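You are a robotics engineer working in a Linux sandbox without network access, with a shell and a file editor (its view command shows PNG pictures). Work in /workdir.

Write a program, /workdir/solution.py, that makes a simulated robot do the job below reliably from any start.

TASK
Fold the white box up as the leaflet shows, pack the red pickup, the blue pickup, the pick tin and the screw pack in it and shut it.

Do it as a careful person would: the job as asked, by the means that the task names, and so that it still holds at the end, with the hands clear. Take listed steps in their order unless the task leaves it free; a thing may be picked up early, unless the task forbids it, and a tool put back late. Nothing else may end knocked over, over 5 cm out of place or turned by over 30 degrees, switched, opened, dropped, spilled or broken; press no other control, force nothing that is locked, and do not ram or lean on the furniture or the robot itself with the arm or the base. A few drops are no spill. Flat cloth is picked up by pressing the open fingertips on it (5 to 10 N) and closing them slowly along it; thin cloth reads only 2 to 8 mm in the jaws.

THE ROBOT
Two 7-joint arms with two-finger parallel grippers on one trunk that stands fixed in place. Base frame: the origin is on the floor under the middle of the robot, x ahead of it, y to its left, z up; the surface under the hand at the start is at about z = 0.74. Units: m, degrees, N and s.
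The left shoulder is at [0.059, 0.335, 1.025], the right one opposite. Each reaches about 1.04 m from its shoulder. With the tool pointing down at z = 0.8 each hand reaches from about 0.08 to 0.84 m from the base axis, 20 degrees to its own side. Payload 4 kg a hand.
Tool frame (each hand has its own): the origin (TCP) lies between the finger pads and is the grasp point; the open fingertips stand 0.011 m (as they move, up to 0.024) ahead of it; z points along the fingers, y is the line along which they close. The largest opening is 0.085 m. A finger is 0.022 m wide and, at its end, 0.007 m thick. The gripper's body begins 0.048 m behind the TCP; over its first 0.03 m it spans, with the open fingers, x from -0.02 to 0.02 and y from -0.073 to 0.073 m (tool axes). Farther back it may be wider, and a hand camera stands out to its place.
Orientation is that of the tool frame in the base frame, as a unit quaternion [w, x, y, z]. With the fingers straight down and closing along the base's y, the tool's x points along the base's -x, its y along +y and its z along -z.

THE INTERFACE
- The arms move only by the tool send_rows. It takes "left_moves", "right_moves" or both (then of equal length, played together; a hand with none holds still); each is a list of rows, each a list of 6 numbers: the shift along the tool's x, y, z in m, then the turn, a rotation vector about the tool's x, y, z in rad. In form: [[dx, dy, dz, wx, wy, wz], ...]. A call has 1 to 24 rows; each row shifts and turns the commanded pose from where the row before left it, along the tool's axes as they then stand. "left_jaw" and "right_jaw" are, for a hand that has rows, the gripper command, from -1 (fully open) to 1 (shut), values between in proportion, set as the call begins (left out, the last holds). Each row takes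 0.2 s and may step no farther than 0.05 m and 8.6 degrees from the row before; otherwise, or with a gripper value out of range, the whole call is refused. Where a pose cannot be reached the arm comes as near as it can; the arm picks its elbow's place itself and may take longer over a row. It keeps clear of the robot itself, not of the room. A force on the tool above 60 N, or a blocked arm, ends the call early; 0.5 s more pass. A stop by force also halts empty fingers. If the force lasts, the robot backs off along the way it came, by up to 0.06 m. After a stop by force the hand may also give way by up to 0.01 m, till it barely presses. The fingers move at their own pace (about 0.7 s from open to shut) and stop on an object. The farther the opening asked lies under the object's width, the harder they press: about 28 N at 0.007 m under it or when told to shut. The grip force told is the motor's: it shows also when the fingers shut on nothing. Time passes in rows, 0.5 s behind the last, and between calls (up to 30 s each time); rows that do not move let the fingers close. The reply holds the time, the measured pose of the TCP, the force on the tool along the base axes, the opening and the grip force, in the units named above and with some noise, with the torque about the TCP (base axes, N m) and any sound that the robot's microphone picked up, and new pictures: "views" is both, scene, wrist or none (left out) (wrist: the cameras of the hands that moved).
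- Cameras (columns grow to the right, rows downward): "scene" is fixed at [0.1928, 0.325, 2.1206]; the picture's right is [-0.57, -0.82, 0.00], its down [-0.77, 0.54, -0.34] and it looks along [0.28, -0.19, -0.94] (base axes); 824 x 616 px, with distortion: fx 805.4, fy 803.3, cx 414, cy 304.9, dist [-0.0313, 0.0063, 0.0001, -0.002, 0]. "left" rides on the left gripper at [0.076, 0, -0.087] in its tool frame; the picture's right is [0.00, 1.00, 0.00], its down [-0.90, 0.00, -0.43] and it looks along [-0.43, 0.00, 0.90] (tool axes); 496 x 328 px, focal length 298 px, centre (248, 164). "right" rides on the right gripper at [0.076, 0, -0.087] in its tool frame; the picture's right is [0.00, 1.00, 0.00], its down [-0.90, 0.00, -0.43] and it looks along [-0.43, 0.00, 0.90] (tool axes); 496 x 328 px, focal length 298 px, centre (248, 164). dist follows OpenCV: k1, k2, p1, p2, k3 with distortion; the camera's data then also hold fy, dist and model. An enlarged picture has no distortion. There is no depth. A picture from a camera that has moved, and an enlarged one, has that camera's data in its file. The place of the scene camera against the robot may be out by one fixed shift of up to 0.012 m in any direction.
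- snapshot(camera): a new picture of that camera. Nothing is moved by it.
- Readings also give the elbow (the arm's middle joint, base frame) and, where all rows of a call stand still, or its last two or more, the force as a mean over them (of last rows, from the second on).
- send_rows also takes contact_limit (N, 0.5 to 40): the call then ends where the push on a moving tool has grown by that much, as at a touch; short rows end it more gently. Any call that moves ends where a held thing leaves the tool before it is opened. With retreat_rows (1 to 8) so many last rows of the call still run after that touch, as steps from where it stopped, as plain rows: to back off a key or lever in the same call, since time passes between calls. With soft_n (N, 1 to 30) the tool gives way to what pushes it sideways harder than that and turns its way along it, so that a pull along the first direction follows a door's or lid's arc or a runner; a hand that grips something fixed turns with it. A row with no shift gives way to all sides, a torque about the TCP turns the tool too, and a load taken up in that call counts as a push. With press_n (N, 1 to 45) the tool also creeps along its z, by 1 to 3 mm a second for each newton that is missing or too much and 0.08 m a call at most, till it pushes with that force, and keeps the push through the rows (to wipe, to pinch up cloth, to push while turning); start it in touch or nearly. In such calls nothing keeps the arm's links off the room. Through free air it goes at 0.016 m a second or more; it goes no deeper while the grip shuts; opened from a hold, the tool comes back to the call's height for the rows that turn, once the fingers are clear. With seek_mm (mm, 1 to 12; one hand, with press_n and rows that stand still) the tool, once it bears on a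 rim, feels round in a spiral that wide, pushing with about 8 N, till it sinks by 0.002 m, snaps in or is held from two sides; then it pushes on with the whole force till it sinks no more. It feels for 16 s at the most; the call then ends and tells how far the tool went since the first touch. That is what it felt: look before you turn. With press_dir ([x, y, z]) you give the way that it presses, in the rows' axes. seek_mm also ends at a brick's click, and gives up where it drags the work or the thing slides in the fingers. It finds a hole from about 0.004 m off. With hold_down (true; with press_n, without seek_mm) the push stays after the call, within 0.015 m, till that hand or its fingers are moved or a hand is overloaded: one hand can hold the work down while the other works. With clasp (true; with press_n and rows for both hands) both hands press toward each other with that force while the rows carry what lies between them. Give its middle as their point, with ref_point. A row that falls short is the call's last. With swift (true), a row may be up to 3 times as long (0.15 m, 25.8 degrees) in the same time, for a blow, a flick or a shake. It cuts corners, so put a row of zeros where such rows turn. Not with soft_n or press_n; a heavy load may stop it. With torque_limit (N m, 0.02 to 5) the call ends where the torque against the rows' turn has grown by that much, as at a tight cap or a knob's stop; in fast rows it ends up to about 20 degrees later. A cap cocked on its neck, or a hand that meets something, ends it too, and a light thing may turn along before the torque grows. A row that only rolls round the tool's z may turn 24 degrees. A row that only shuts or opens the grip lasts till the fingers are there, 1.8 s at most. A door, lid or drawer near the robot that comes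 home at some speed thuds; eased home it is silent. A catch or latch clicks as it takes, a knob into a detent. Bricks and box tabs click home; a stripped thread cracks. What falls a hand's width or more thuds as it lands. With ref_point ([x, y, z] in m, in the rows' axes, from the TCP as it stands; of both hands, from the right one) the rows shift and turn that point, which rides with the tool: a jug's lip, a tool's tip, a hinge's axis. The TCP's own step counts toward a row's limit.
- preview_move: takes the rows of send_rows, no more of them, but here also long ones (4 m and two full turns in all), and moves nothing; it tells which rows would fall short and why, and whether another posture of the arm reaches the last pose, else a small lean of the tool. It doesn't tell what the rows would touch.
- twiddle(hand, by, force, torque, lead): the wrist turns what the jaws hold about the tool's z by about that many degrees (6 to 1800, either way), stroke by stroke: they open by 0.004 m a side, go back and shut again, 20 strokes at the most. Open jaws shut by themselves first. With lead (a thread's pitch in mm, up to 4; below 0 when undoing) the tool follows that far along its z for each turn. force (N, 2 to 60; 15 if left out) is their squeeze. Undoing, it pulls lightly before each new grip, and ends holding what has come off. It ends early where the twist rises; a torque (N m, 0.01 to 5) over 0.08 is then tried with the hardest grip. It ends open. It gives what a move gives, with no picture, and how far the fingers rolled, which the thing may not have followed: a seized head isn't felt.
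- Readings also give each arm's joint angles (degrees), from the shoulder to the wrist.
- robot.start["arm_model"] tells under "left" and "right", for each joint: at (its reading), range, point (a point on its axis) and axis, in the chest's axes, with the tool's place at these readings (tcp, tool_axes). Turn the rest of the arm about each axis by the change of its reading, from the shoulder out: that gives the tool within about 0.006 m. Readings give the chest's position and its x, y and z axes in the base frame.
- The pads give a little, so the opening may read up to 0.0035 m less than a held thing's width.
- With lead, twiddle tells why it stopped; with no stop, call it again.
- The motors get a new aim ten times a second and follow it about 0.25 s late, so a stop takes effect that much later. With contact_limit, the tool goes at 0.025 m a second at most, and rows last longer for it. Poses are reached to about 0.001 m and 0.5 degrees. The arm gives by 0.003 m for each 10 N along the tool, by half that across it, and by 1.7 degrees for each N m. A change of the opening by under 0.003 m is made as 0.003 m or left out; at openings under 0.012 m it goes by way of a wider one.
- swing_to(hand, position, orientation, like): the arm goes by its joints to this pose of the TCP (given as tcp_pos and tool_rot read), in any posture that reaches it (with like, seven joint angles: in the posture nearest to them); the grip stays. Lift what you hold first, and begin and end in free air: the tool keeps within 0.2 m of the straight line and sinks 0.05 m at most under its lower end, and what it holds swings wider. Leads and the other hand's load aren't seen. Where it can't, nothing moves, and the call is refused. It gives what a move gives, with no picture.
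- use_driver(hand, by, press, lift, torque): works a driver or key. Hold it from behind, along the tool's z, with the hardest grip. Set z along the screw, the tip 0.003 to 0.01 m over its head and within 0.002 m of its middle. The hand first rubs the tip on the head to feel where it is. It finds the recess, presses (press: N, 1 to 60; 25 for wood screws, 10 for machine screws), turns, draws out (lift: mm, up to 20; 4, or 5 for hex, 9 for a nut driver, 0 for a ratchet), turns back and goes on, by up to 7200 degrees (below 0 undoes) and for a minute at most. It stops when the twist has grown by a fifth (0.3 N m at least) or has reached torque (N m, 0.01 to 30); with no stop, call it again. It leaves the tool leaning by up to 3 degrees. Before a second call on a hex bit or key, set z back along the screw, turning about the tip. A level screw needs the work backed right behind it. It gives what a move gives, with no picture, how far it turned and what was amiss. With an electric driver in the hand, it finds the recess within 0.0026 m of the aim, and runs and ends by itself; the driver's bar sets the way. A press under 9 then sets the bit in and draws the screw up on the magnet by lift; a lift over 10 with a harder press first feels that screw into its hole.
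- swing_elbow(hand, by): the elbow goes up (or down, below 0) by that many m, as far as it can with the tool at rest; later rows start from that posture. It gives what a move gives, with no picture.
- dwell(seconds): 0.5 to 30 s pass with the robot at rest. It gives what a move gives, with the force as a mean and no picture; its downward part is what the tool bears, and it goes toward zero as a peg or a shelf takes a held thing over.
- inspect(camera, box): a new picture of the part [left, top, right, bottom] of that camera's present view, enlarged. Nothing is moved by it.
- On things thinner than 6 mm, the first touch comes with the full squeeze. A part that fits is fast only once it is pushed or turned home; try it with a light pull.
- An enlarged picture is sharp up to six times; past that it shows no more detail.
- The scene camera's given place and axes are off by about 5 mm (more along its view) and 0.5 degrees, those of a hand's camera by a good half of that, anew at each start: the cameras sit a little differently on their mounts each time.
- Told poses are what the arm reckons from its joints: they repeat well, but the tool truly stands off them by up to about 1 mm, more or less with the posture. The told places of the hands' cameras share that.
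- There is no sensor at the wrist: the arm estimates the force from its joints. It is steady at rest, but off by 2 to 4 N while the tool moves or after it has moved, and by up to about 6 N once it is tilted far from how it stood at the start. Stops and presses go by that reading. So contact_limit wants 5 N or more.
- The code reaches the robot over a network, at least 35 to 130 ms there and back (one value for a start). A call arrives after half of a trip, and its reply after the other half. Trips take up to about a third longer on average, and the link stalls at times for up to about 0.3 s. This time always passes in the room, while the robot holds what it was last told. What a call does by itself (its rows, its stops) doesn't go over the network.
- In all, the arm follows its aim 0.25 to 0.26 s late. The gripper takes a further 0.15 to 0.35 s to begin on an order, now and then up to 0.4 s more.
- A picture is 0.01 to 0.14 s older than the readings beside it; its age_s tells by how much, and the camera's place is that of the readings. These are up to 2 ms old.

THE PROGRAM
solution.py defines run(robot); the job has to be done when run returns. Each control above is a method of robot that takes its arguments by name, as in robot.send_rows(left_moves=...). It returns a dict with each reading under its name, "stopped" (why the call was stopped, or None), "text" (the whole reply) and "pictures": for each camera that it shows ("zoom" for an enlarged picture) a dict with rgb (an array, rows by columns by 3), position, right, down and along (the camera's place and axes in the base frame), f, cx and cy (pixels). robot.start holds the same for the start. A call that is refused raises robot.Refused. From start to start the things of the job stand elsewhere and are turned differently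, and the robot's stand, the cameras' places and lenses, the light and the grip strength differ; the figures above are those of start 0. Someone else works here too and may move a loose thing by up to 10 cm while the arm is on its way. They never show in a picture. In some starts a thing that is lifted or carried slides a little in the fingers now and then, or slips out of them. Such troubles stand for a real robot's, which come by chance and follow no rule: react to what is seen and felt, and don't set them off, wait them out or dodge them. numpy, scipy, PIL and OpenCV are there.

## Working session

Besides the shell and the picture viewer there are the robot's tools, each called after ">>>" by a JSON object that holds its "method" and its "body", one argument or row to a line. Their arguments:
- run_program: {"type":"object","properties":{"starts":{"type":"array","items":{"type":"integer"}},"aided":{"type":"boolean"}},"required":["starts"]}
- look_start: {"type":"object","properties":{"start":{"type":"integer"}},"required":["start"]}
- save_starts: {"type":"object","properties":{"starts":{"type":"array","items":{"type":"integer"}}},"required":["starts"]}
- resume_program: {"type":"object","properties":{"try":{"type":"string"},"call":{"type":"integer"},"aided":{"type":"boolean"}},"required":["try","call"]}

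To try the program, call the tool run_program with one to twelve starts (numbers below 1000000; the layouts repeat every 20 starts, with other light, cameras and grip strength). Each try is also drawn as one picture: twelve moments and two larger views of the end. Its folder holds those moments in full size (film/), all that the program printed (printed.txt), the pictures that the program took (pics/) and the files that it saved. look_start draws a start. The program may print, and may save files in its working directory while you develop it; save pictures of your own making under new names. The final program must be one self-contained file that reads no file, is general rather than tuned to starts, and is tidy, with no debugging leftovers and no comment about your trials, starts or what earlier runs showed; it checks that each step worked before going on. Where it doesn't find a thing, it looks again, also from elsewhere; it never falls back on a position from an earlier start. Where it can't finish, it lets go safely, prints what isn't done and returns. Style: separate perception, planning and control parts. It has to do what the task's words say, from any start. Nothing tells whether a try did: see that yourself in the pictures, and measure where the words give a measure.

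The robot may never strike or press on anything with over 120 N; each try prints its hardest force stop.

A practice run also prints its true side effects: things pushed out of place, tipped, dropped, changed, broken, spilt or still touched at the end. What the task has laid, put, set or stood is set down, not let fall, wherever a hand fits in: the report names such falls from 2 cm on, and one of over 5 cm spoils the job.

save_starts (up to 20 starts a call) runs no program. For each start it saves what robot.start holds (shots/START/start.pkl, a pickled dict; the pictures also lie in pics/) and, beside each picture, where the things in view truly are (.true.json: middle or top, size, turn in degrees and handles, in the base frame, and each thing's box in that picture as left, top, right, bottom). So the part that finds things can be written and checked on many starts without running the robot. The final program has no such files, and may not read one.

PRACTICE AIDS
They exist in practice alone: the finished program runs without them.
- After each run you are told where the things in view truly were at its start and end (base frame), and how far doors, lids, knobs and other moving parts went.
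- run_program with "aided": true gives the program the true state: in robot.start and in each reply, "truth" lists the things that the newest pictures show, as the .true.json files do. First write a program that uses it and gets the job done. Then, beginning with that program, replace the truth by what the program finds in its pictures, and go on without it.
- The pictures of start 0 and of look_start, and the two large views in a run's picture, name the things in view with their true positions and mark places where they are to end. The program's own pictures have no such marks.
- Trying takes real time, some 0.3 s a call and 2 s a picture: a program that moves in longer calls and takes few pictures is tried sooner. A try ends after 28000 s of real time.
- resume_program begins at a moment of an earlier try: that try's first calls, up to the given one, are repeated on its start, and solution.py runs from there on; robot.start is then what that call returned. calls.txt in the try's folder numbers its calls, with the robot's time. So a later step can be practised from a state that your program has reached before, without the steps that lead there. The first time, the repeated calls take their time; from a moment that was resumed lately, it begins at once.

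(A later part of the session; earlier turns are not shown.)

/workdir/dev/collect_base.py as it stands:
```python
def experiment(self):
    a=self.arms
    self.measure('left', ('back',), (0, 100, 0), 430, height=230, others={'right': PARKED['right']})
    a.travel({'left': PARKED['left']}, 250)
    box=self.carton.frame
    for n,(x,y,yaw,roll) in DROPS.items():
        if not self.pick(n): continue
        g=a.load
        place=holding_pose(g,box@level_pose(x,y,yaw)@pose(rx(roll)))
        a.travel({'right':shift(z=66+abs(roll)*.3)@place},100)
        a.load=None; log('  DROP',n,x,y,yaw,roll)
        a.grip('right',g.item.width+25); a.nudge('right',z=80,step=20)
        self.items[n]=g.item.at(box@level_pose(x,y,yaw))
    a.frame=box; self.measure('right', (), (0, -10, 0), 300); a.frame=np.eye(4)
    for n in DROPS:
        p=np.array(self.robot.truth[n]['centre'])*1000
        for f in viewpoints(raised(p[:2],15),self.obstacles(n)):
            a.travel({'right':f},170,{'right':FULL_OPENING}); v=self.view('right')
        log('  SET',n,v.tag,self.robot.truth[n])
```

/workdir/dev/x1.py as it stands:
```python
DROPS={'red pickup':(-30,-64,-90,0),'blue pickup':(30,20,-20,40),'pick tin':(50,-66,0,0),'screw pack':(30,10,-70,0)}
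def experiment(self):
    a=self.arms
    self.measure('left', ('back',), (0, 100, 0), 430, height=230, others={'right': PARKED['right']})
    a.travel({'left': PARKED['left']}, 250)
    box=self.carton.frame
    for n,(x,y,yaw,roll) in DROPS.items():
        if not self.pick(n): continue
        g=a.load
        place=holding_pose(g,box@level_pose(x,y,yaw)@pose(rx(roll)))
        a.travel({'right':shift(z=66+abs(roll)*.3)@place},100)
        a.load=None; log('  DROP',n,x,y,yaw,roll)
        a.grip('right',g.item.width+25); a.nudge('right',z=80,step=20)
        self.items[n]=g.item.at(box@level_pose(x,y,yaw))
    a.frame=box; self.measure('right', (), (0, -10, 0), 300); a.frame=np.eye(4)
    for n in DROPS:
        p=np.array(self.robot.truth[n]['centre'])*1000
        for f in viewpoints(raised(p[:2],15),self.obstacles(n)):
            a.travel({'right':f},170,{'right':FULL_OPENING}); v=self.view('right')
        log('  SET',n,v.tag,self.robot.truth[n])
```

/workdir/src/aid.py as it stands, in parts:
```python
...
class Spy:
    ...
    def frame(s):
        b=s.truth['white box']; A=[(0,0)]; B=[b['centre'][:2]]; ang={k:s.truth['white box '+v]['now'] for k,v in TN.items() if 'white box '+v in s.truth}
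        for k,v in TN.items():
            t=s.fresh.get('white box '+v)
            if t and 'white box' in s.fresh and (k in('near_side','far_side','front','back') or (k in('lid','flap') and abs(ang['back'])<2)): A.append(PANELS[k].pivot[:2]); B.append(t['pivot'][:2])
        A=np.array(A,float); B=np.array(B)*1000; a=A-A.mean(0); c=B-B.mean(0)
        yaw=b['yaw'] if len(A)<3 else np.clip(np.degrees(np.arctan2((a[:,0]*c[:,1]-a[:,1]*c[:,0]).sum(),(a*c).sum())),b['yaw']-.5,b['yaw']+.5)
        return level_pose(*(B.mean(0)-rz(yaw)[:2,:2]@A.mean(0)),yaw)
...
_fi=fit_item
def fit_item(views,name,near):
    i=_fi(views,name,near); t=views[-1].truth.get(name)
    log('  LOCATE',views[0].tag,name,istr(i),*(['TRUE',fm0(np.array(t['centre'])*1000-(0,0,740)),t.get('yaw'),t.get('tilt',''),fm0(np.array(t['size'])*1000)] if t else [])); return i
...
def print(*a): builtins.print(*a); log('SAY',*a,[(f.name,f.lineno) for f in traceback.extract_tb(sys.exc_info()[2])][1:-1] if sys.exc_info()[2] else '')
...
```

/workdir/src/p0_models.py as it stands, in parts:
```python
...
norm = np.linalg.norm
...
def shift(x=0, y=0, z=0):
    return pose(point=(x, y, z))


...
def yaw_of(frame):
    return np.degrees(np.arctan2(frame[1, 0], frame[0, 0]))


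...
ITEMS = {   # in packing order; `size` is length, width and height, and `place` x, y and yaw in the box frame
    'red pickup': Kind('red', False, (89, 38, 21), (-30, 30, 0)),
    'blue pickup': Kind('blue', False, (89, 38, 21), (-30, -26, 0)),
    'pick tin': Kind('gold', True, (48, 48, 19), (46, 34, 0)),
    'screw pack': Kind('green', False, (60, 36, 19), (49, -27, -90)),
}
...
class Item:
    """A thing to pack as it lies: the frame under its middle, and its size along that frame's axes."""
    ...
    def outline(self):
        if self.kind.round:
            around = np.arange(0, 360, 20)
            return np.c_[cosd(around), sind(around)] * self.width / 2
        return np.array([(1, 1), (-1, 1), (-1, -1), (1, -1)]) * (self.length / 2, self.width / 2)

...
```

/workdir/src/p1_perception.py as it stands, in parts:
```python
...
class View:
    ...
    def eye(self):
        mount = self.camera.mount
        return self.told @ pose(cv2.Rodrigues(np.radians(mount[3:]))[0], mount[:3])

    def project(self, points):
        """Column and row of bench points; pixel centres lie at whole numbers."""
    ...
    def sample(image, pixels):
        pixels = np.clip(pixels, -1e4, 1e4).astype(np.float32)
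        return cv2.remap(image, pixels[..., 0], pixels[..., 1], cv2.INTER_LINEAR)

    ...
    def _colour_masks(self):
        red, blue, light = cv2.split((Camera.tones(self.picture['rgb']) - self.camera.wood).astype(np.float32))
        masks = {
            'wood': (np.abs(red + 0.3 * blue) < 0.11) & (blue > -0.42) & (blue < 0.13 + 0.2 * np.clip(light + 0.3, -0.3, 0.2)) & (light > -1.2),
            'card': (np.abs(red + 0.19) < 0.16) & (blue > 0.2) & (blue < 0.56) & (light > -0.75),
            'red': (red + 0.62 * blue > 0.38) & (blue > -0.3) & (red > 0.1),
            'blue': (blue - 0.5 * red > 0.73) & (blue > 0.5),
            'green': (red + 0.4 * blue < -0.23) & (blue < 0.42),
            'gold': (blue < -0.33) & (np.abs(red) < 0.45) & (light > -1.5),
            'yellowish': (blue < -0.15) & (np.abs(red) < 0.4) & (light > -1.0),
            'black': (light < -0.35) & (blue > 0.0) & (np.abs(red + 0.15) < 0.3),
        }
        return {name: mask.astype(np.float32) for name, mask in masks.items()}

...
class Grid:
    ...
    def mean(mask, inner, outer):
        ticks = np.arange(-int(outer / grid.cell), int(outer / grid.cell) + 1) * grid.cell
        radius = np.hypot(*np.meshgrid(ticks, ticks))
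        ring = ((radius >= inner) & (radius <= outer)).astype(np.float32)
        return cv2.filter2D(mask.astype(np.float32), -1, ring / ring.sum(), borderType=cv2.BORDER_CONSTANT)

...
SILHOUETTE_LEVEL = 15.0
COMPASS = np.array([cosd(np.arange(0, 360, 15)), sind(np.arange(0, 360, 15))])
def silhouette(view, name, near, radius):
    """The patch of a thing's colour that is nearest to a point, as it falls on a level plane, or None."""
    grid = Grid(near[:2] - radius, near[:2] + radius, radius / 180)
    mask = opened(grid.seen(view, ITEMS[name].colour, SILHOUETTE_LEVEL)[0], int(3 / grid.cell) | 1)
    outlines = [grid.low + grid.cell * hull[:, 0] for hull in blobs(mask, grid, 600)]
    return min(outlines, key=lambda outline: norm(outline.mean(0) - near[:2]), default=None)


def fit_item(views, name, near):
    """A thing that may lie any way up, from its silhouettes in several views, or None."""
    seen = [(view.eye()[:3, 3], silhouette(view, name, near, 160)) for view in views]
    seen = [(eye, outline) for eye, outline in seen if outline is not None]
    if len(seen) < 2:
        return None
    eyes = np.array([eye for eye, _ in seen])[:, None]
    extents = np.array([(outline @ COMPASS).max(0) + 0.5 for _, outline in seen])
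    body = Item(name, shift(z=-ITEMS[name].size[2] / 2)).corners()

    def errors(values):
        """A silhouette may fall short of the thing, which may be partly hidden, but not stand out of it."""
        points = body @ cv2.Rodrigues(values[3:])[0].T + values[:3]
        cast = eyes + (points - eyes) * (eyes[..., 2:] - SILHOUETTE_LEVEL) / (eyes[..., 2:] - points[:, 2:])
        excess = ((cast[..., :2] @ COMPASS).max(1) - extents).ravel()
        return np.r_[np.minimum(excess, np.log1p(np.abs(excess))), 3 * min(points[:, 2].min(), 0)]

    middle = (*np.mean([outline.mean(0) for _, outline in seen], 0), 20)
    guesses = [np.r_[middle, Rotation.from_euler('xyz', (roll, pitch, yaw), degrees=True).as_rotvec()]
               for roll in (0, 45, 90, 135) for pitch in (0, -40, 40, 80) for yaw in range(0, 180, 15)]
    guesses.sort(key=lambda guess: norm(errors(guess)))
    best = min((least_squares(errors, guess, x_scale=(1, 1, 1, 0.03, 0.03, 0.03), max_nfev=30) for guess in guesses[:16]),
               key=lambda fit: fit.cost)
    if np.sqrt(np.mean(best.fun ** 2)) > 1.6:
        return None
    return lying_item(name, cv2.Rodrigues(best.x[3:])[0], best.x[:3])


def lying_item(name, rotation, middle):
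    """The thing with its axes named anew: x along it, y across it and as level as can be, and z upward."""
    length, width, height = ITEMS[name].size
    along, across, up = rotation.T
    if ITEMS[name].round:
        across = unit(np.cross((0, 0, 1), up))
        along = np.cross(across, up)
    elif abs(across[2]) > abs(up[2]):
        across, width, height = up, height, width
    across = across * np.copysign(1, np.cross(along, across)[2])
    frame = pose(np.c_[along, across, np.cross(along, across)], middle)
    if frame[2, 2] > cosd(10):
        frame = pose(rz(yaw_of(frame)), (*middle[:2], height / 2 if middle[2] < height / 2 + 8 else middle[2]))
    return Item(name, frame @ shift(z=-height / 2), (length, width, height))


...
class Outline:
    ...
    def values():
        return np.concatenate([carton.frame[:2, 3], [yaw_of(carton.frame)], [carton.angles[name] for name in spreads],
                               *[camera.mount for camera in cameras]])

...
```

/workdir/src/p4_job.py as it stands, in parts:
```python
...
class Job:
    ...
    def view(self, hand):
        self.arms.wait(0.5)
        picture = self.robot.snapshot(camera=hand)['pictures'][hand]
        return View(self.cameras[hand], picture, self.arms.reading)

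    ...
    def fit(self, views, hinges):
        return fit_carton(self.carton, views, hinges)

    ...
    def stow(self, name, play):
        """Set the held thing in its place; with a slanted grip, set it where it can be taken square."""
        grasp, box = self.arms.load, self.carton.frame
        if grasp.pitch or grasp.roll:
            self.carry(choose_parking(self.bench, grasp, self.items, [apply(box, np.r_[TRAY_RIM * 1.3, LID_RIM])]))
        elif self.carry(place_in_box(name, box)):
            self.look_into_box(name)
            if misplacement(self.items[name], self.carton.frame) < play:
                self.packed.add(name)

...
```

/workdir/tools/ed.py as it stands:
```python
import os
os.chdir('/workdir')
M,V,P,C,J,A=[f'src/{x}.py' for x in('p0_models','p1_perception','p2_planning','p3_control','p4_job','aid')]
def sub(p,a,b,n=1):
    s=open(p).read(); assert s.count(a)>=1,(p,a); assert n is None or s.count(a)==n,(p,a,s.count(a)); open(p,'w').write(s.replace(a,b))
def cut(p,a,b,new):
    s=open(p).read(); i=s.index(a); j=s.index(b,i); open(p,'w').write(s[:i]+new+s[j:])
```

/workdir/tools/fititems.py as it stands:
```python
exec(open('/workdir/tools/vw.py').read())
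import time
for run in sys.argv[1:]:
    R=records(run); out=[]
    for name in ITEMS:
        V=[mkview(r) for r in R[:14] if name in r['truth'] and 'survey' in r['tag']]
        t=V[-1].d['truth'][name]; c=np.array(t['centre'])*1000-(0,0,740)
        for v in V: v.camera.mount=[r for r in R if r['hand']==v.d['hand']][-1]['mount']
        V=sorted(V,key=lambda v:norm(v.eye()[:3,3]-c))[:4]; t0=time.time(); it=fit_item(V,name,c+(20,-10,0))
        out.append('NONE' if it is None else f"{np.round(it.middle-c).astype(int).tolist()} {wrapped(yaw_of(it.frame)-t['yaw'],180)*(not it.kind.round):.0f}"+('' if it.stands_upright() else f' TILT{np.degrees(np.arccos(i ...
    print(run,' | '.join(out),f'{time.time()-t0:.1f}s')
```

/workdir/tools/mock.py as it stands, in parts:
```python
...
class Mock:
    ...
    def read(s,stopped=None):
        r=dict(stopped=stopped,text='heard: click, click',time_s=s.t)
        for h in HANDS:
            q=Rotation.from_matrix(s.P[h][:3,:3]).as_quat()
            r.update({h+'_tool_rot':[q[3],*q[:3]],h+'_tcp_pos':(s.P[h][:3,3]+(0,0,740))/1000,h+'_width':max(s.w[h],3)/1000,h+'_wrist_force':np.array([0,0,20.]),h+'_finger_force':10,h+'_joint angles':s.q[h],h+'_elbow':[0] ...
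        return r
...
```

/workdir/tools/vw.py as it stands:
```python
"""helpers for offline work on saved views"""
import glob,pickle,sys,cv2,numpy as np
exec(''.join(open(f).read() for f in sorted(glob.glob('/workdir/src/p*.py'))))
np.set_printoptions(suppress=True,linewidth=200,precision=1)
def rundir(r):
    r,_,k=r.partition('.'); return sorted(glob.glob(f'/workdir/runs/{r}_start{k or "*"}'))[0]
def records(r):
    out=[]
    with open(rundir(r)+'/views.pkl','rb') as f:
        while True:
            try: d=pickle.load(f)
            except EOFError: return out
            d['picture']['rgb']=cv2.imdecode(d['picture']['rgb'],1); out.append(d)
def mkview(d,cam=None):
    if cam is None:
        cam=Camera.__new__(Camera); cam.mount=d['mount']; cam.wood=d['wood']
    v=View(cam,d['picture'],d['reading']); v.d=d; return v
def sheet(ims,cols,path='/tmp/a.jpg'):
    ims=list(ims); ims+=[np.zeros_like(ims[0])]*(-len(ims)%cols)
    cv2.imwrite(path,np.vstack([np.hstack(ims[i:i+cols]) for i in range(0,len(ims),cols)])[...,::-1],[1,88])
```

>>> {"method": "resume_program", "body": {
  "try": "069_start41",
  "call": 267,
  "aided": true
}}

```text
start 41: the program ran to its end; ended at 725 s after 87 calls; force stops 0; side effects: od blue was dropped, not set down; blue pickup was let fall 7 cm into its place; pick tin was let fall 4 cm into its place; screw pack was let fall 4 cm into its place; picture: runs/074_start41/film.png
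truly, at the start (base frame, m): white box middle [0.449, 0.265, 0.741], turned 1.0 degrees; red pickup middle [0.398, -0.108, 0.75], turned 76.0 degrees; white box inside top [0.449, 0.267, 0.743], turned 1.0 degrees; blue pickup middle [0.393, 0.034, 0.75], turned 104.0 degrees; pick tin middle [0.692, -0.027, 0.749], turned 80.0 degrees; screw pack middle [0.517, -0.022, 0.749], turned 7.0 degrees; cream dome knob middle [0.53, -0.175, 0.749], turned 90.0 degrees; cream dome knob middle [0.6, -0.175, 0.749], turned 90.0 degrees; cream dome knob middle [0.46, -0.175, 0.749], turned 90.0 degrees; control pot middle [0.509, -0.239, 0.756], turned -102.0 degrees; control pot middle [0.579, -0.241, 0.756], turned -85.0 degrees; control pot middle [0.439, -0.241, 0.756], turned -82.0 degrees; jack socket middle [0.645, -0.24, 0.755], turned -96.0 degrees; white box back wall middle [0.447, 0.366, 0.741], turned to -0.0 degrees (shut 90.0, open 0.0); white box right side middle [0.56, 0.268, 0.741], turned to 0.0 degrees (shut 90.0, open 0.0); white box front wall middle [0.452, 0.164, 0.741], turned to -0.0 degrees (shut 90.0, open 0.0)
truly, at the end (base frame, m): white box middle [0.468, 0.127, 0.741], turned 0.0 degrees; red pickup middle [0.436, 0.087, 0.78], turned 90.0 degrees; white box inside top [0.468, 0.129, 0.743], turned 0.0 degrees; blue pickup middle [0.497, 0.149, 0.753], turned 166.0 degrees; pick tin middle [0.516, 0.099, 0.752], turned -138.0 degrees; screw pack middle [0.499, 0.142, 0.773], turned 112.0 degrees; white box wall top middle [0.468, 0.053, 0.79], turned to 79.8 degrees (shut 90.0, open 0.0); white box right side middle [0.555, 0.127, 0.766], turned to 88.7 degrees (shut 90.0, open 0.0); white box inner wall middle [0.468, 0.057, 0.767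], turned to 99.2 degrees (shut 90.0, open 0.0); white box front wall middle [0.468, 0.05, 0.766], turned to 89.5 degrees (shut 90.0, open 0.0); white box lid flap middle [0.467, 0.352, 0.878], turned to 60.0 degrees (shut 90.0, open 0.0); white box right back ear middle [0.528, 0.203, 0.766], turned to 84.2 degrees (shut 90.0, open 0.0); white box left lid wing middle [0.375, 0.291, 0.829], turned to 56.7 degrees (shut 90.0, open 0.0); white box lid middle [0.467, 0.298, 0.815], turned to -0.1 degrees (shut 90.0, open 0.0); white box left side middle [0.381, 0.127, 0.766], turned to 90.0 degrees (shut 90.0, open 0.0); white box back wall middle [0.468, 0.223, 0.756], turned to 37.9 degrees (shut 90.0, open 0.0)
truly, parts that move: white box back wall turns from 90 (shut) to 0 (open) degrees: -0 at the start, -0 to 39 on the way, 37.9 at the end; white box right side turns from 90 (shut) to 0 (open) degrees: 0 at the start, 0 to 88.7 on the way, 88.7 at the end; white box front wall turns from 90 (shut) to 0 (open) degrees: -0 at the start, -0 to 89.5 on the way, 89.5 at the end; white box left side turns from 90 (shut) to 0 (open) degrees: 90 at the start, 90 to 90 on the way, 90 at the end; white box wall top turns from 90 (shut) to 0 (open) degrees: 79.4 at the start, 79.4 to 79.8 on the way, 79.8 at the end; white box inner wall turns from 90 (shut) to 0 (open) degrees: 99.6 at the start, 99.2 to 99.6 on the way, 99.2 at the end; white box left back ear turns from 90 (shut) to 0 (open) degrees: 86.9 at the start, 86.9 to 86.9 on the way, 86.9 at the end; white box lid flap turns from 90 (shut) to 0 (open) degrees: 60.1 at the start, 60 to 60.1 on the way, 60 at the end
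DONE
```

```bash
cd /workdir; ./ps last 'SET|PICK|SAY|FAIL' 200; python3 - <<'EOF'
exec(open('/workdir/tools/vw.py').read())
ims=[]
for k in range(32,44):
    R=[r for r in records(f'069.{k}') if 'look_into_box' in r['tag']]
    im=R[-1]['picture']['rgb'][::2,::2].copy(); cv2.putText(im,str(k),(5,20),0,.7,(255,0,0),2); ims.append(im)
sheet(ims,4)
EOF
```

```text
 PICK red pickup True pitch0 roll0 open60 yaw-104 room13 gap21.4
 PICK blue pickup True pitch0 roll0 open60 yaw-45 room13 gap28.0
 PICK pick tin True pitch0 roll0 open70 yaw-60 room15 gap50.0
 PICK screw pack True pitch0 roll0 open58 yaw-172 room13 gap10.6
 SET red pickup 327_experiment {'name': 'red pickup', 'centre': [0.436, 0.087, 0.78], 'size': [0.089, 0.038, 0.021], 'yaw': 90.0, 'tilt': 41, 'foot_top_z': [0.743, 0.817]}
 SET blue pickup 336_experiment {'name': 'blue pickup', 'centre': [0.497, 0.149, 0.753], 'size': [0.089, 0.038, 0.021], 'yaw': 166.0, 'tilt': 0, 'foot_top_z': [0.743, 0.764]}
 SET pick tin 345_experiment {'name': 'pick tin', 'centre': [0.516, 0.099, 0.752], 'size': [0.048, 0.048, 0.019], 'yaw': -138.0, 'tilt': 180, 'foot_top_z': [0.743, 0.762]}
 SET screw pack 354_experiment {'name': 'screw pack', 'centre': [0.499, 0.142, 0.773], 'size': [0.06, 0.036, 0.019], 'yaw': 112.0, 'tilt': 0, 'foot_top_z': [0.764, 0.783]}
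```

View /tmp/a.jpg

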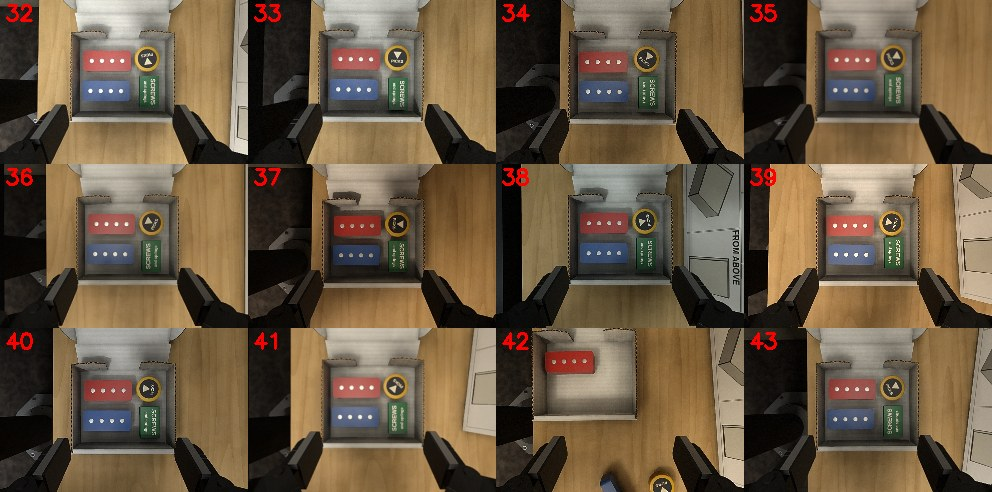

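```bash
cd /workdir; (echo "DROPS={'red pickup':(-30,-86,0,0),'blue pickup':(-10,-62,0,0),'pick tin':(40,-84,0,0),'screw pack':(-20,-20,-20,0)}"; cat dev/collect_base.py) > dev/x1.py; ./mk from=069.37:7 exp=dev/x1.py last=7
```

```text
resume 069_start37 call 268
```

>>> {"method": "resume_program", "body": {
  "try": "069_start37",
  "call": 268,
  "aided": true
}}

```text
start 37: the program ran to its end; ended at 778 s after 95 calls; force stops 0; side effects: od tin was dropped, not set down; od red was dropped, not set down; od blue was dropped, not set down; red pickup was let fall 6 cm into its place; blue pickup was let fall 6 cm into its place; pick tin was let fall 6 cm into its place; picture: runs/075_start37/film.png
truly, at the start (base frame, m): white box middle [0.511, 0.097, 0.741], turned 23.0 degrees; red pickup middle [0.434, -0.125, 0.75], turned -154.0 degrees; white box inside top [0.51, 0.099, 0.743], turned 23.0 degrees; blue pickup middle [0.685, -0.156, 0.75], turned -119.0 degrees; pick tin middle [0.595, -0.142, 0.749], turned -152.0 degrees; screw pack middle [0.511, -0.214, 0.749], turned -134.0 degrees; white box back wall middle [0.471, 0.19, 0.741], turned to -0.0 degrees (shut 90.0, open 0.0); white box right back ear middle [0.573, 0.233, 0.741], turned to 0.0 degrees (shut 90.0, open 0.0); white box right side middle [0.613, 0.141, 0.741], turned to 0.0 degrees (shut 90.0, open 0.0); cream dome knob middle [0.51, -0.275, 0.749], turned 90.0 degrees; control pot middle [0.489, -0.341, 0.756], turned -82.0 degrees; control pot middle [0.559, -0.338, 0.756], turned -102.0 degrees; cream dome knob middle [0.58, -0.275, 0.749], turned 90.0 degrees; white box lid middle [0.434, 0.278, 0.741], turned to -0.0 degrees (shut 90.0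, open 0.0); white box left back ear middle [0.37, 0.146, 0.741], turned to 0.0 degrees (shut 90.0, open 0.0); white box left side middle [0.409, 0.054, 0.741], turned to 0.0 degrees (shut 90.0, open 0.0)
truly, at the end (base frame, m): white box middle [0.475, 0.123, 0.741], turned -1.0 degrees; red pickup middle [0.446, -0.053, 0.75], turned -4.0 degrees; white box inside top [0.475, 0.124, 0.743], turned -1.0 degrees; blue pickup middle [0.466, 0.102, 0.753], turned 2.0 degrees; pick tin middle [0.517, -0.024, 0.749], turned 90.0 degrees; screw pack middle [0.458, 0.097, 0.773], turned -30.0 degrees; white box wall top middle [0.474, 0.049, 0.79], turned to 78.8 degrees (shut 90.0, open 0.0); white box front wall middle [0.473, 0.046, 0.766], turned to 89.5 degrees (shut 90.0, open 0.0); white box inner wall middle [0.474, 0.053, 0.767], turned to 100.2 degrees (shut 90.0, open 0.0); white box lid flap middle [0.479, 0.348, 0.877], turned to 59.9 degrees (shut 90.0, open 0.0); white box right side middle [0.562, 0.121, 0.766], turned to 88.8 degrees (shut 90.0, open 0.0); white box left side middle [0.388, 0.124, 0.766], turned to 90.1 degrees (shut 90.0, open 0.0); white box left lid wing middle [0.386, 0.289, 0.828], turned to 56.8 degrees (shut 90.0, open 0.0); white box lid middle [0.478, 0.294, 0.814], turned to -0.1 degrees (shut 90.0, open 0.0); white box right back ear middle [0.536, 0.197, 0.766], turned to 84.3 degrees (shut 90.0, open 0.0); white box right lid wing middle [0.57, 0.286, 0.828], turned to 56.0 degrees (shut 90.0, open 0.0)
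truly, parts that move: white box back wall turns from 90 (shut) to 0 (open) degrees: -0 at the start, -1.3 to 84.6 on the way, 37.6 at the end; white box right back ear turns from 90 (shut) to 0 (open) degrees: 0 at the start, -4.8 to 144.7 on the way, 84.3 at the end; white box right side turns from 90 (shut) to 0 (open) degrees: 0 at the start, 0 to 136.8 on the way, 88.8 at the end; white box lid turns from 90 (shut) to 0 (open) degrees: -0 at the start, -0.7 to 11.3 on the way, -0.1 at the end; white box left back ear turns from 90 (shut) to 0 (open) degrees: 0 at the start, -0.1 to 143.1 on the way, 85.9 at the end; white box left side turns from 90 (shut) to 0 (open) degrees: 0 at the start, 0 to 134.2 on the way, 90.1 at the end; white box left lid wing turns from 90 (shut) to 0 (open) degrees: 0 at the start, -0.5 to 103.8 on the way, 56.8 at the end; white box lid flap turns from 90 (shut) to 0 (open) degrees: 0 at the start, -0.6 to 106.9 on the way, 59.9 at the end
DONE
```

```bash
cd /workdir; ./ps last 'SET|SAY|FAIL' 200; (echo "DROPS={'red pickup':(-30,-72,-60,0),'blue pickup':(-10,20,10,55),'pick tin':(-10,2,0,0),'screw pack':(45,-82,-90,0)}"; cat dev/collect_base.py) > dev/x1.py; ./mk from=069.38:7 exp=dev/x1.py last=7
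```

```text
 SET red pickup 336_experiment {'name': 'red pickup', 'centre': [0.446, -0.053, 0.75], 'size': [0.089, 0.038, 0.021], 'yaw': -4.0, 'tilt': 180, 'foot_top_z': [0.74, 0.761]}
 SET blue pickup 345_experiment {'name': 'blue pickup', 'centre': [0.466, 0.102, 0.753], 'size': [0.089, 0.038, 0.021], 'yaw': 2.0, 'tilt': 180, 'foot_top_z': [0.743, 0.764]}
 SET pick tin 354_experiment {'name': 'pick tin', 'centre': [0.517, -0.024, 0.749], 'size': [0.048, 0.048, 0.019], 'yaw': 90.0, 'tilt': 180, 'foot_top_z': [0.74, 0.759]}
 SET screw pack 363_experiment {'name': 'screw pack', 'centre': [0.458, 0.097, 0.773], 'size': [0.06, 0.036, 0.019], 'yaw': -30.0, 'tilt': 0, 'foot_top_z': [0.764, 0.783]}
resume 069_start38 call 275
```

>>> {"method": "resume_program", "body": {
  "try": "069_start38",
  "call": 275,
  "aided": true
}}

```text
start 38: the program ran to its end; ended at 733 s after 63 calls; force stops 0; side effects: od screws was dropped, not set down; od blue was dropped, not set down; od tin was dropped, not set down; blue pickup was let fall 7 cm into its place; pick tin was let fall 6 cm into its place; screw pack was let fall 7 cm into its place; picture: runs/076_start38/film.png
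truly, at the start (base frame, m): white box middle [0.379, 0.129, 0.741], turned 3.0 degrees; red pickup middle [0.281, -0.121, 0.75], turned 131.0 degrees; white box inside top [0.379, 0.131, 0.743], turned 3.0 degrees; blue pickup middle [0.324, -0.251, 0.75], turned -91.0 degrees; pick tin middle [0.583, -0.21, 0.749], turned 43.0 degrees; screw pack middle [0.471, -0.182, 0.749], turned 174.0 degrees; box leaflet middle [0.622, 0.109, 0.873], turned -90.0 degrees; jack socket middle [0.545, -0.39, 0.755], turned -96.0 degrees; control pot middle [0.479, -0.39, 0.756], turned -85.0 degrees; cream dome knob middle [0.5, -0.325, 0.749], turned 90.0 degrees; white box right side middle [0.49, 0.134, 0.741], turned to 0.0 degrees (shut 90.0, open 0.0); cream dome knob middle [0.43, -0.325, 0.749], turned 90.0 degrees; control pot middle [0.409, -0.388, 0.756], turned -102.0 degrees; white box right back ear middle [0.485, 0.234, 0.741], turned to 0.0 degrees (shut 90.0, open 0.0); white box right front ear middle [0.494, 0.031, 0.741], turned to -0.0 degrees (shut 90.0, open 0.0); cream dome knob middle [0.36, -0.325, 0.749], turned 90.0 degrees
truly, at the end (base frame, m): 
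truly, parts that move: white box right side turns from 90 (shut) to 0 (open) degrees: 0 at the start, 0 to 137.6 on the way, 88.8 at the end; white box right back ear turns from 90 (shut) to 0 (open) degrees: 0 at the start, -6.3 to 144.3 on the way, 84.3 at the end; white box right front ear turns from 90 (shut) to 0 (open) degrees: -0 at the start, -6.3 to 137 on the way, 89.6 at the end; white box back wall turns from 90 (shut) to 0 (open) degrees: -0 at the start, -1.3 to 85 on the way, 37.7 at the end; white box lid turns from 90 (shut) to 0 (open) degrees: 0 at the start, -0.8 to 11.2 on the way, 0.1 at the end; white box right lid wing turns from 90 (shut) to 0 (open) degrees: 0 at the start, 0 to 103.5 on the way, 56.2 at the end; white box inner wall turns from 90 (shut) to 0 (open) degrees: 0 at the start, 0 to 113.8 on the way, 99.4 at the end; white box left back ear turns from 90 (shut) to 0 (open) degrees: 0 at the start, -6.6 to 145.1 on the way, 85.6 at the end
FAIL 7 Trouble("the hands are in each other's way")
```

```bash
cd /workdir; ./ps last 'SET|SAY|FAIL' 200; cat > tools/drops.py <<'EOF'
exec(open('/workdir/tools/vw.py').read())
def cases():
    out=[]
    for run in ('074','075','076'):
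        R=[r for r in records(run) if 'experiment' in r['tag']][-12:]
        for i,n in enumerate(ITEMS): out.append((run,n,R[3*i:3*i+3]))
    R=[r for r in records('073') if 'locate' in r['tag']]; out.append(('073','red pickup',R[:3]))
    R=[r for r in records('069.42') if 'search' in r['tag']]; out.append(('069.42','blue pickup',R[:3]))
    return out
def crop(v,c,im=None,s=70,z=2):
    im=v.picture['rgb'] if im is None else im; p=v.project(c)
    return cv2.resize(cv2.getRectSubPix(im,(2*s,2*s),tuple(map(float,p))),None,fx=z,fy=z,interpolation=cv2.INTER_LINEAR)
EOF
python3 - <<'EOF'
exec(open('/workdir/tools/drops.py').read())
ims=[]
for run,n,R in cases():
    for r in R:
        v=mkview(r); c=np.array(R[-1]['truth'][n]['centre'])*1000-(0,0,740)
        im=v.picture['rgb'].copy(); m=(v.masks[ITEMS[n].colour]>.5).astype(np.uint8)
        a=crop(v,c,im,62,1.4); mm=crop(v,c,m*255,62,1.4)>127
        cv2.drawContours(a,cv2.findContours(mm.astype(np.uint8),cv2.RETR_EXTERNAL,cv2.CHAIN_APPROX_NONE)[0],-1,(0,255,255),1); ims.append(a)
sheet(ims,9)
EOF
```

```text
 SET red pickup 335_experiment {'name': 'red pickup', 'centre': [0.37, -0.026, 0.803], 'size': [0.089, 0.038, 0.021], 'yaw': 121.0, 'tilt': 11, 'foot_top_z': [0.783, 0.822]}
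FAIL 7 Trouble("the hands are in each other's way") [('<lambda>', 2201), ('experiment', 2231)]
```

View /tmp/a.jpg

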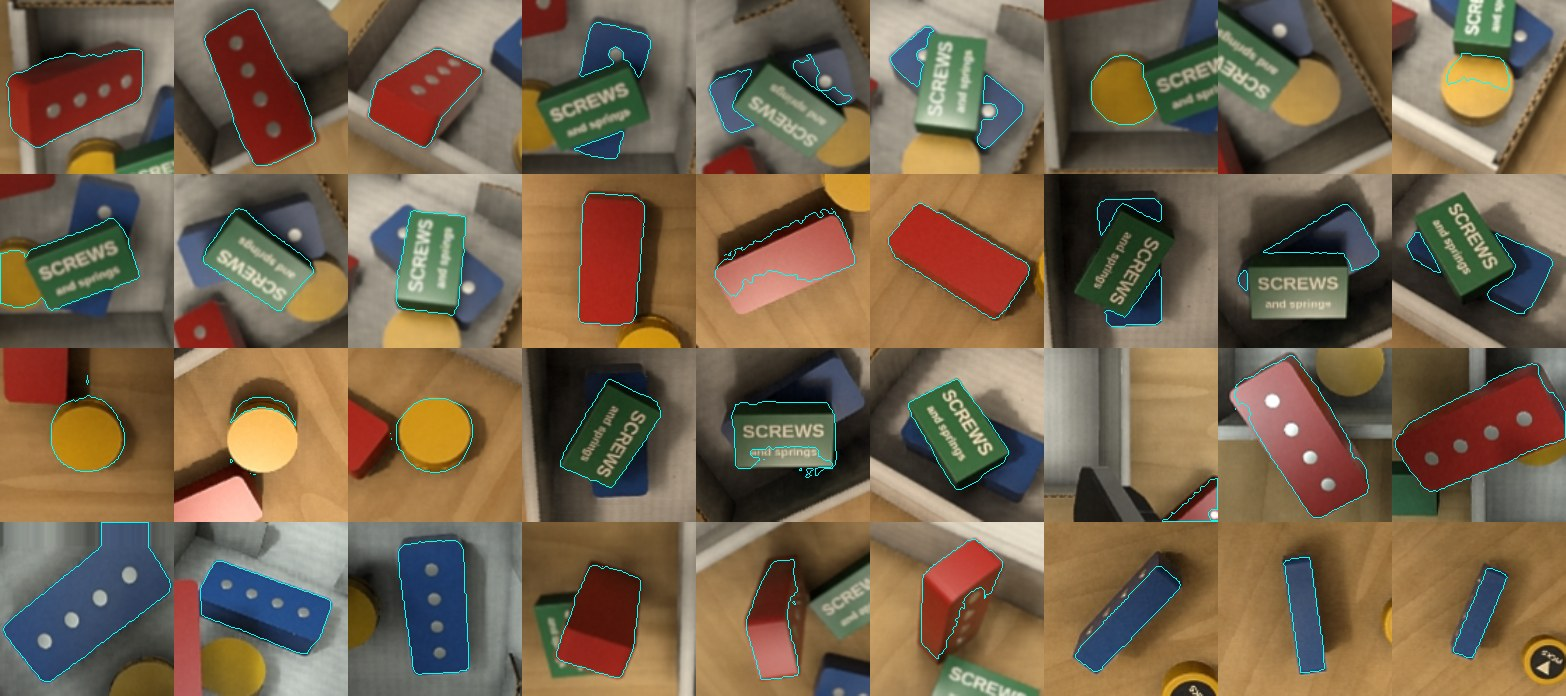

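```bash
cd /workdir; python3 - <<'EOF'
exec(open('/workdir/tools/ed.py').read())
sub(V,"'green': (red + 0.4 * blue < -0.23) & (blue < 0.42),","'green': (red + 0.4 * blue < -0.23) & (blue < 0.42) & (red < -0.3),")
cut(V,"def fit_item(","def lying_item(",'''def fit_item(views, name, near):
    """A thing that may lie any way up, from its silhouettes in several views, or None."""
    seen = [(view.eye()[:3, 3], silhouette(view, name, near, 160)) for view in views]
    seen = [(eye, outline) for eye, outline in seen if outline is not None]
    if len(seen) < 2:
        return None
    eyes = np.array([eye for eye, _ in seen])[:, None]
    extents = np.array([(outline @ COMPASS).max(0) + 0.5 for _, outline in seen])
    body = Item(name, shift(z=-ITEMS[name].size[2] / 2)).corners()

    def corners(values):
        return body @ cv2.Rodrigues(values[3:])[0].T + values[:3]

    def excess(values):
        points = corners(values)
        cast = eyes + (points - eyes) * (eyes[..., 2:] - SILHOUETTE_LEVEL) / (eyes[..., 2:] - points[:, 2:])
        return ((cast[..., :2] @ COMPASS).max(1) - extents).ravel()

    def errors(values):
        """A silhouette may fall short of the thing, where that glares or is hidden, but not stand out of it."""
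        over = excess(values)
        return np.r_[np.minimum(over, 2 * np.tanh(np.abs(over) / 2)), 3 * min(corners(values)[:, 2].min(), 0)]

    guesses = []
    for angles in product((0, 45, 90, 135), (0, -40, 40, 90), range(0, 180, 15)):
        guess = np.r_[near[:2], 25, Rotation.from_euler('xyz', angles, degrees=True).as_rotvec()]
        guesses.append(guess)
    fits = [least_squares(excess, guess, x_scale=(1, 1, 1, 0.03, 0.03, 0.03), loss='soft_l1', max_nfev=6) for guess in guesses]
    fits.sort(key=lambda fit: norm(errors(fit.x)))
    best = min((least_squares(errors, fit.x, x_scale=(1, 1, 1, 0.03, 0.03, 0.03), max_nfev=30) for fit in fits[:12]),
               key=lambda fit: fit.cost)
    global DBG; DBG=(np.sqrt(np.mean(best.fun ** 2)),np.mean(abs(excess(best.x))<2),excess(best.x).min(),len(seen))
    return lying_item(name, cv2.Rodrigues(best.x[3:])[0], best.x[:3])


''')
sub(M,"""        return np.array([(1, 1), (-1, 1), (-1, -1), (1, -1)]) * (self.length / 2, self.width / 2)""","""        return np.array([(1, 1), (-1, 1), (-1, -1), (1, -1)]) * (self.length / 2, self.width / 2)""")
EOF
cat > tools/fitdrops.py <<'EOF'
exec(open('/workdir/tools/drops.py').read())
import time
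C=[c for c in cases() if c[0]!='076']
R=[r for r in records('076') if 'experiment' in r['tag']]; C+=[('076','red pickup',R[-4:-1]),('076','pick tin',R[-3:]),('076','blue pickup',R[-3:])]
ims=[]
for run,n,R in C:
    V=[mkview(r) for r in R]; t=[r['truth'][n] for r in R if n in r['truth']][-1]; c=np.array(t['centre'])*1000-(0,0,740)
    t0=time.time(); it=fit_item(V,n,c+(10,-8,0))
    print(run,n,'tilt',t['tilt'],'yaw',t['yaw'],'|','NONE' if it is None else f"{np.round(it.middle-c).astype(int).tolist()} yaw {yaw_of(it.frame):.0f} tilt {np.degrees(np.arccos(min(1,it.frame[2,2]))):.0f} {it.size}",np.round(globals().get('DBG',0),2).tolist(),f'{time.time()-t0:.1f}s')
    for v in V:
        im=v.picture['rgb'].copy()
        if it is not None: cv2.polylines(im,[cv2.convexHull(np.round(v.project(it.corners())*16).astype(np.int32))],True,(0,255,255),1,cv2.LINE_AA,4)
        ims.append(crop(v,c,im,62,1.3))
sheet(ims,9)
EOF
python3 tools/fitdrops.py
```

```text
074 red pickup tilt 41 yaw 90.0 | [0, -2, -1] yaw 93 tilt 43 (89, 38, 21) [1.19, 0.75, -2.05, 3.0] 0.4s
074 blue pickup tilt 0 yaw 166.0 | [4, 0, 12] yaw 167 tilt 40 (89, 38, 21) [1.67, 0.32, -1.35, 3.0] 0.5s
074 pick tin tilt 180 yaw -138.0 | [0, -2, -2] yaw -138 tilt 0 (48, 48, 19) [1.46, 0.46, -1.0, 2.0] 0.5s
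074 screw pack tilt 0 yaw 112.0 | [0, 0, 1] yaw 113 tilt 15 (60, 36, 19) [1.22, 0.67, -2.49, 3.0] 0.4s
075 red pickup tilt 180 yaw -4.0 | [1, 1, 0] yaw 176 tilt 0 (89, 38, 21) [1.36, 0.61, -0.63, 3.0] 0.5s
075 blue pickup tilt 180 yaw 2.0 | [18, 21, 22] yaw 99 tilt 38 (89, 21, 38) [1.79, 0.25, -2.27, 3.0] 0.5s
075 pick tin tilt 180 yaw 90.0 | [0, 0, 0] yaw 72 tilt 0 (48, 48, 19) [0.96, 0.98, -2.07, 2.0] 0.4s
075 screw pack tilt 0 yaw -30.0 | [0, 0, 0] yaw 150 tilt 10 (60, 36, 19) [1.0, 0.93, -3.13, 3.0] 0.4s
073 red pickup tilt 90 yaw -21.0 | [2, -4, 1] yaw 7 tilt 86 (89, 38, 21) [1.5, 0.49, -1.73, 3.0] 0.5s
069.42 blue pickup tilt 90 yaw 118.0 | [0, -2, 23] yaw 120 tilt 36 (89, 21, 38) [1.47, 0.5, -2.14, 3.0] 0.5s
076 red pickup tilt 11 yaw 121.0 | [0, 0, -1] yaw -59 tilt 11 (89, 38, 21) [1.39, 0.57, -2.48, 3.0] 0.4s
076 pick tin tilt 180 yaw -80.0 | [-1, 1, -2] yaw 15 tilt 0 (48, 48, 19) [1.35, 0.6, -1.2, 3.0] 0.6s
076 blue pickup tilt 0 yaw 5.0 | [0, 1, -2] yaw 5 tilt 0 (89, 38, 21) [1.3, 0.6, -1.14, 3.0] 0.5s
```

View /tmp/a.jpg

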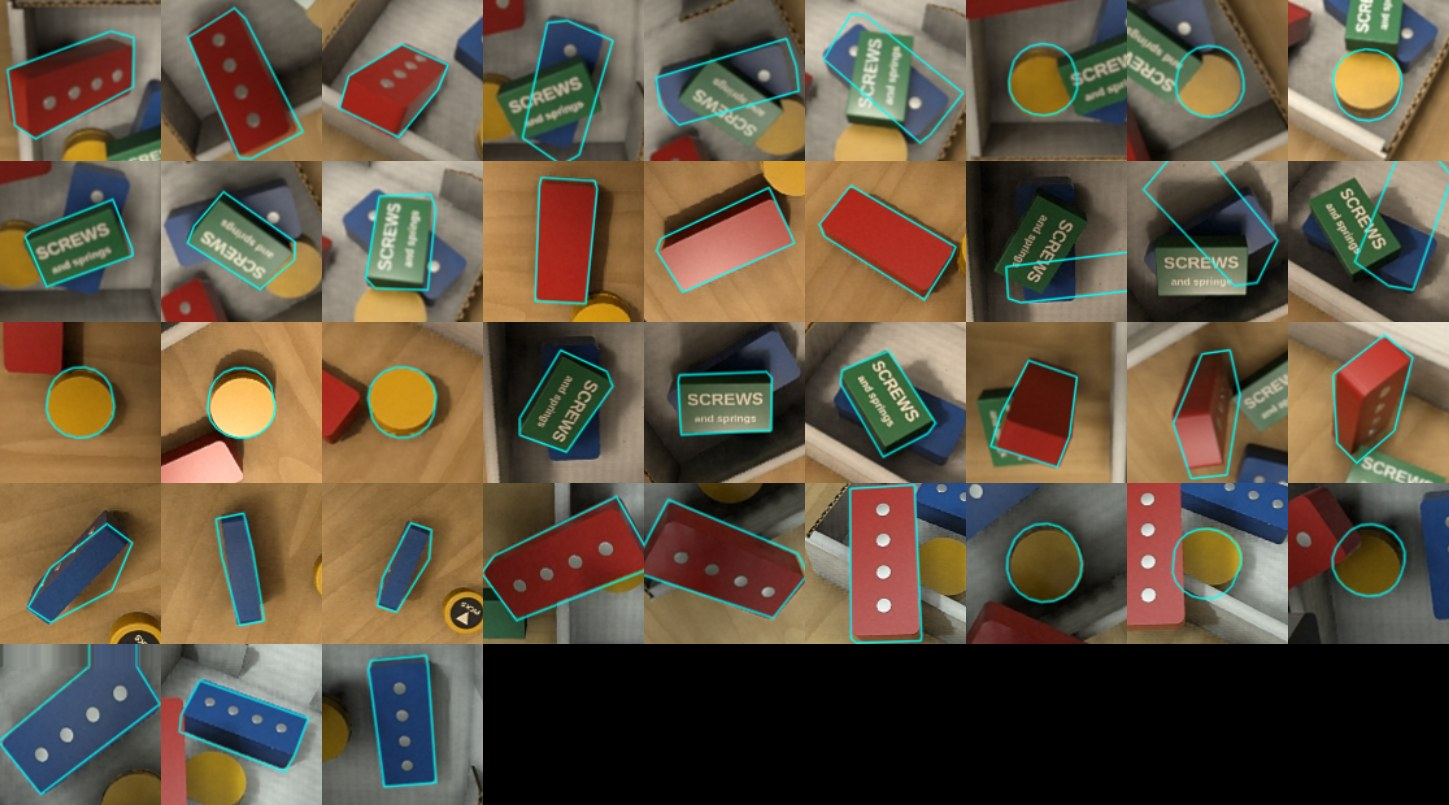

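```bash
cd /workdir; python3 - <<'EOF'
exec(open('/workdir/tools/ed.py').read())
cut(V,"def fit_item(","def lying_item(",'''def fit_item(views, name, near):
    """A thing that may lie any way up, from its silhouettes in several views, or None."""
    seen = [(view.eye()[:3, 3], silhouette(view, name, near, 160)) for view in views]
    seen = [(eye, outline) for eye, outline in seen if outline is not None]
    if len(seen) < 2:
        return None
    eyes = np.array([eye for eye, _ in seen])[:, None]
    extents = np.array([(outline @ COMPASS).max(0) + 0.5 for _, outline in seen])
    bare = [cv2.distanceTransform((view.masks['wood'] * view.clear).astype(np.uint8), cv2.DIST_L2, 3) for view in views]
    body = Item(name, shift(z=-ITEMS[name].size[2] / 2)).corners()

    def errors(values, give):
        """The thing holds its silhouettes, which may fall short where it glares or is hidden; it covers no
        bare wood, stays above the bench, and most likely rests on a face."""
        rotation = cv2.Rodrigues(values[3:])[0]
        points = body @ rotation.T + values[:3]
        cast = eyes + (points - eyes) * (eyes[..., 2:] - SILHOUETTE_LEVEL) / (eyes[..., 2:] - points[:, 2:])
        excess = ((cast[..., :2] @ COMPASS).max(1) - extents).ravel()
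        on_wood = np.concatenate([view.sample(depth, view.project(points)[None])[0] for view, depth in zip(views, bare)])
        slant = np.sort(np.abs(rotation[2]))[:2]
        return np.r_[np.minimum(excess, give * np.tanh(np.abs(excess) / give)), give * np.tanh(on_wood / give),
                     3 * min(points[:, 2].min(), 0), 2 * give * np.tanh(16 * slant / give)]

    def improved(values, give, steps):
        return least_squares(errors, values, x_scale=(1, 1, 1, 0.03, 0.03, 0.03), diff_step=1e-3, max_nfev=steps, args=(give,))

    middle = np.mean([outline.mean(0) for _, outline in seen], 0)
    guesses = [np.r_[middle, 25, Rotation.from_euler('xyz', angles, degrees=True).as_rotvec()]
               for angles in product((1, 45, 89, 135), (1, -40, 40, 89), range(5, 180, 20))]
    rough = sorted((improved(guess, 8, 5) for guess in guesses), key=lambda fit: fit.cost)
    best = min((improved(fit.x, 2, 30) for fit in rough[:16]), key=lambda fit: fit.cost)
    global DBG; DBG=(np.sqrt(np.mean(best.fun[:extents.size] ** 2)),np.mean(abs(best.fun[:extents.size])<1.5),best.fun.min(),len(seen),best.cost)
    return lying_item(name, cv2.Rodrigues(best.x[3:])[0], best.x[:3])


''')
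sub(M,"""        return np.array([(1, 1), (-1, 1), (-1, -1), (1, -1)]) * (self.length / 2, self.width / 2)""","""        x, y, bevel = self.length / 2, self.width / 2, 2.5
        half = np.array([(x, y - bevel), (x - bevel, y), (bevel - x, y), (-x, y - bevel)])
        return np.r_[half, -half]""")
EOF
python3 tools/fitdrops.py; sed -i 's/it=fit_item(V,name,c+(20,-10,0))/it=fit_item(V,name,c+(20,-10,0))/' tools/fititems.py; python3 tools/fititems.py 069.32 069.33 069.37 069.38 069.39
```

```text
074 red pickup tilt 41 yaw 90.0 | [0, -2, 0] yaw 91 tilt 42 (89, 38, 21) [1.24, 0.69, -2.07, 3.0, 69.22] 1.6s
074 blue pickup tilt 0 yaw 166.0 | [-1, -2, -2] yaw 166 tilt 0 (89, 38, 21) [1.72, 0.26, -0.91, 3.0, 106.46] 1.6s
074 pick tin tilt 180 yaw -138.0 | [3, -7, 8] yaw -47 tilt 0 (48, 48, 19) [1.61, 0.38, -1.13, 2.0, 90.44] 1.7s
074 screw pack tilt 0 yaw 112.0 | [0, -1, 2] yaw 111 tilt 0 (60, 36, 19) [1.27, 0.67, -2.77, 3.0, 62.22] 1.5s
075 red pickup tilt 180 yaw -4.0 | [1, 0, 0] yaw 176 tilt 0 (89, 38, 21) [1.06, 0.76, -1.44, 3.0, 43.64] 1.7s
075 blue pickup tilt 180 yaw 2.0 | [11, 6, 29] yaw 167 tilt 48 (89, 38, 21) [1.65, 0.38, -2.2, 3.0, 109.66] 1.7s
075 pick tin tilt 180 yaw 90.0 | [0, 0, 0] yaw 77 tilt 0 (48, 48, 19) [0.97, 0.85, -2.39, 2.0, 69.55] 1.9s
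075 screw pack tilt 0 yaw -30.0 | [0, 0, 2] yaw 149 tilt 0 (60, 36, 19) [1.24, 0.81, -3.42, 3.0, 55.75] 1.6s
073 red pickup tilt 90 yaw -21.0 | [2, -3, 1] yaw -5 tilt 86 (89, 38, 21) [1.37, 0.67, -1.5, 3.0, 82.82] 1.7s
069.42 blue pickup tilt 90 yaw 118.0 | [0, -2, 21] yaw 123 tilt 35 (89, 21, 38) [1.28, 0.58, -1.83, 3.0, 86.02] 1.7s
076 red pickup tilt 11 yaw 121.0 | [-1, 0, -1] yaw 120 tilt 11 (89, 38, 21) [1.02, 0.82, -2.58, 3.0, 46.0] 1.5s
076 pick tin tilt 180 yaw -80.0 | [0, 0, -2] yaw 20 tilt 0 (48, 48, 19) [1.45, 0.51, -0.72, 3.0, 87.0] 1.7s
076 blue pickup tilt 0 yaw 5.0 | [1, 1, -2] yaw -175 tilt 0 (89, 38, 21) [1.06, 0.79, -0.84, 3.0, 42.21] 1.5s
069.32 [1, 0, 0] 0 | [4, 0, 0] 2 | [2, 2, 0] 0 | [1, 1, 5] 0 TILT10 (60, 36, 19) 2.0s
069.33 [3, 6, 29] -1 TILT35 (89, 38, 21) | [5, 1, 16] 2 TILT41 (89, 21, 38) | [2, 3, 0] -0 | [2, 3, 0] -0 1.9s
069.37 [-1, 0, 0] 0 | [3, 0, 0] -2 | [0, 0, 0] 0 | [0, 0, 0] -0 1.9s
069.38 [-1, 0, 0] -1 | [0, 0, 11] 2 TILT17 (89, 21, 38) | [-2, 0, 0] -0 | [-1, 0, 0] 0 2.0s
069.39 [3, 0, 0] -1 | [0, 0, 0] -2 | [2, 0, 0] 0 | [3, 0, 0] -1 1.9s
```

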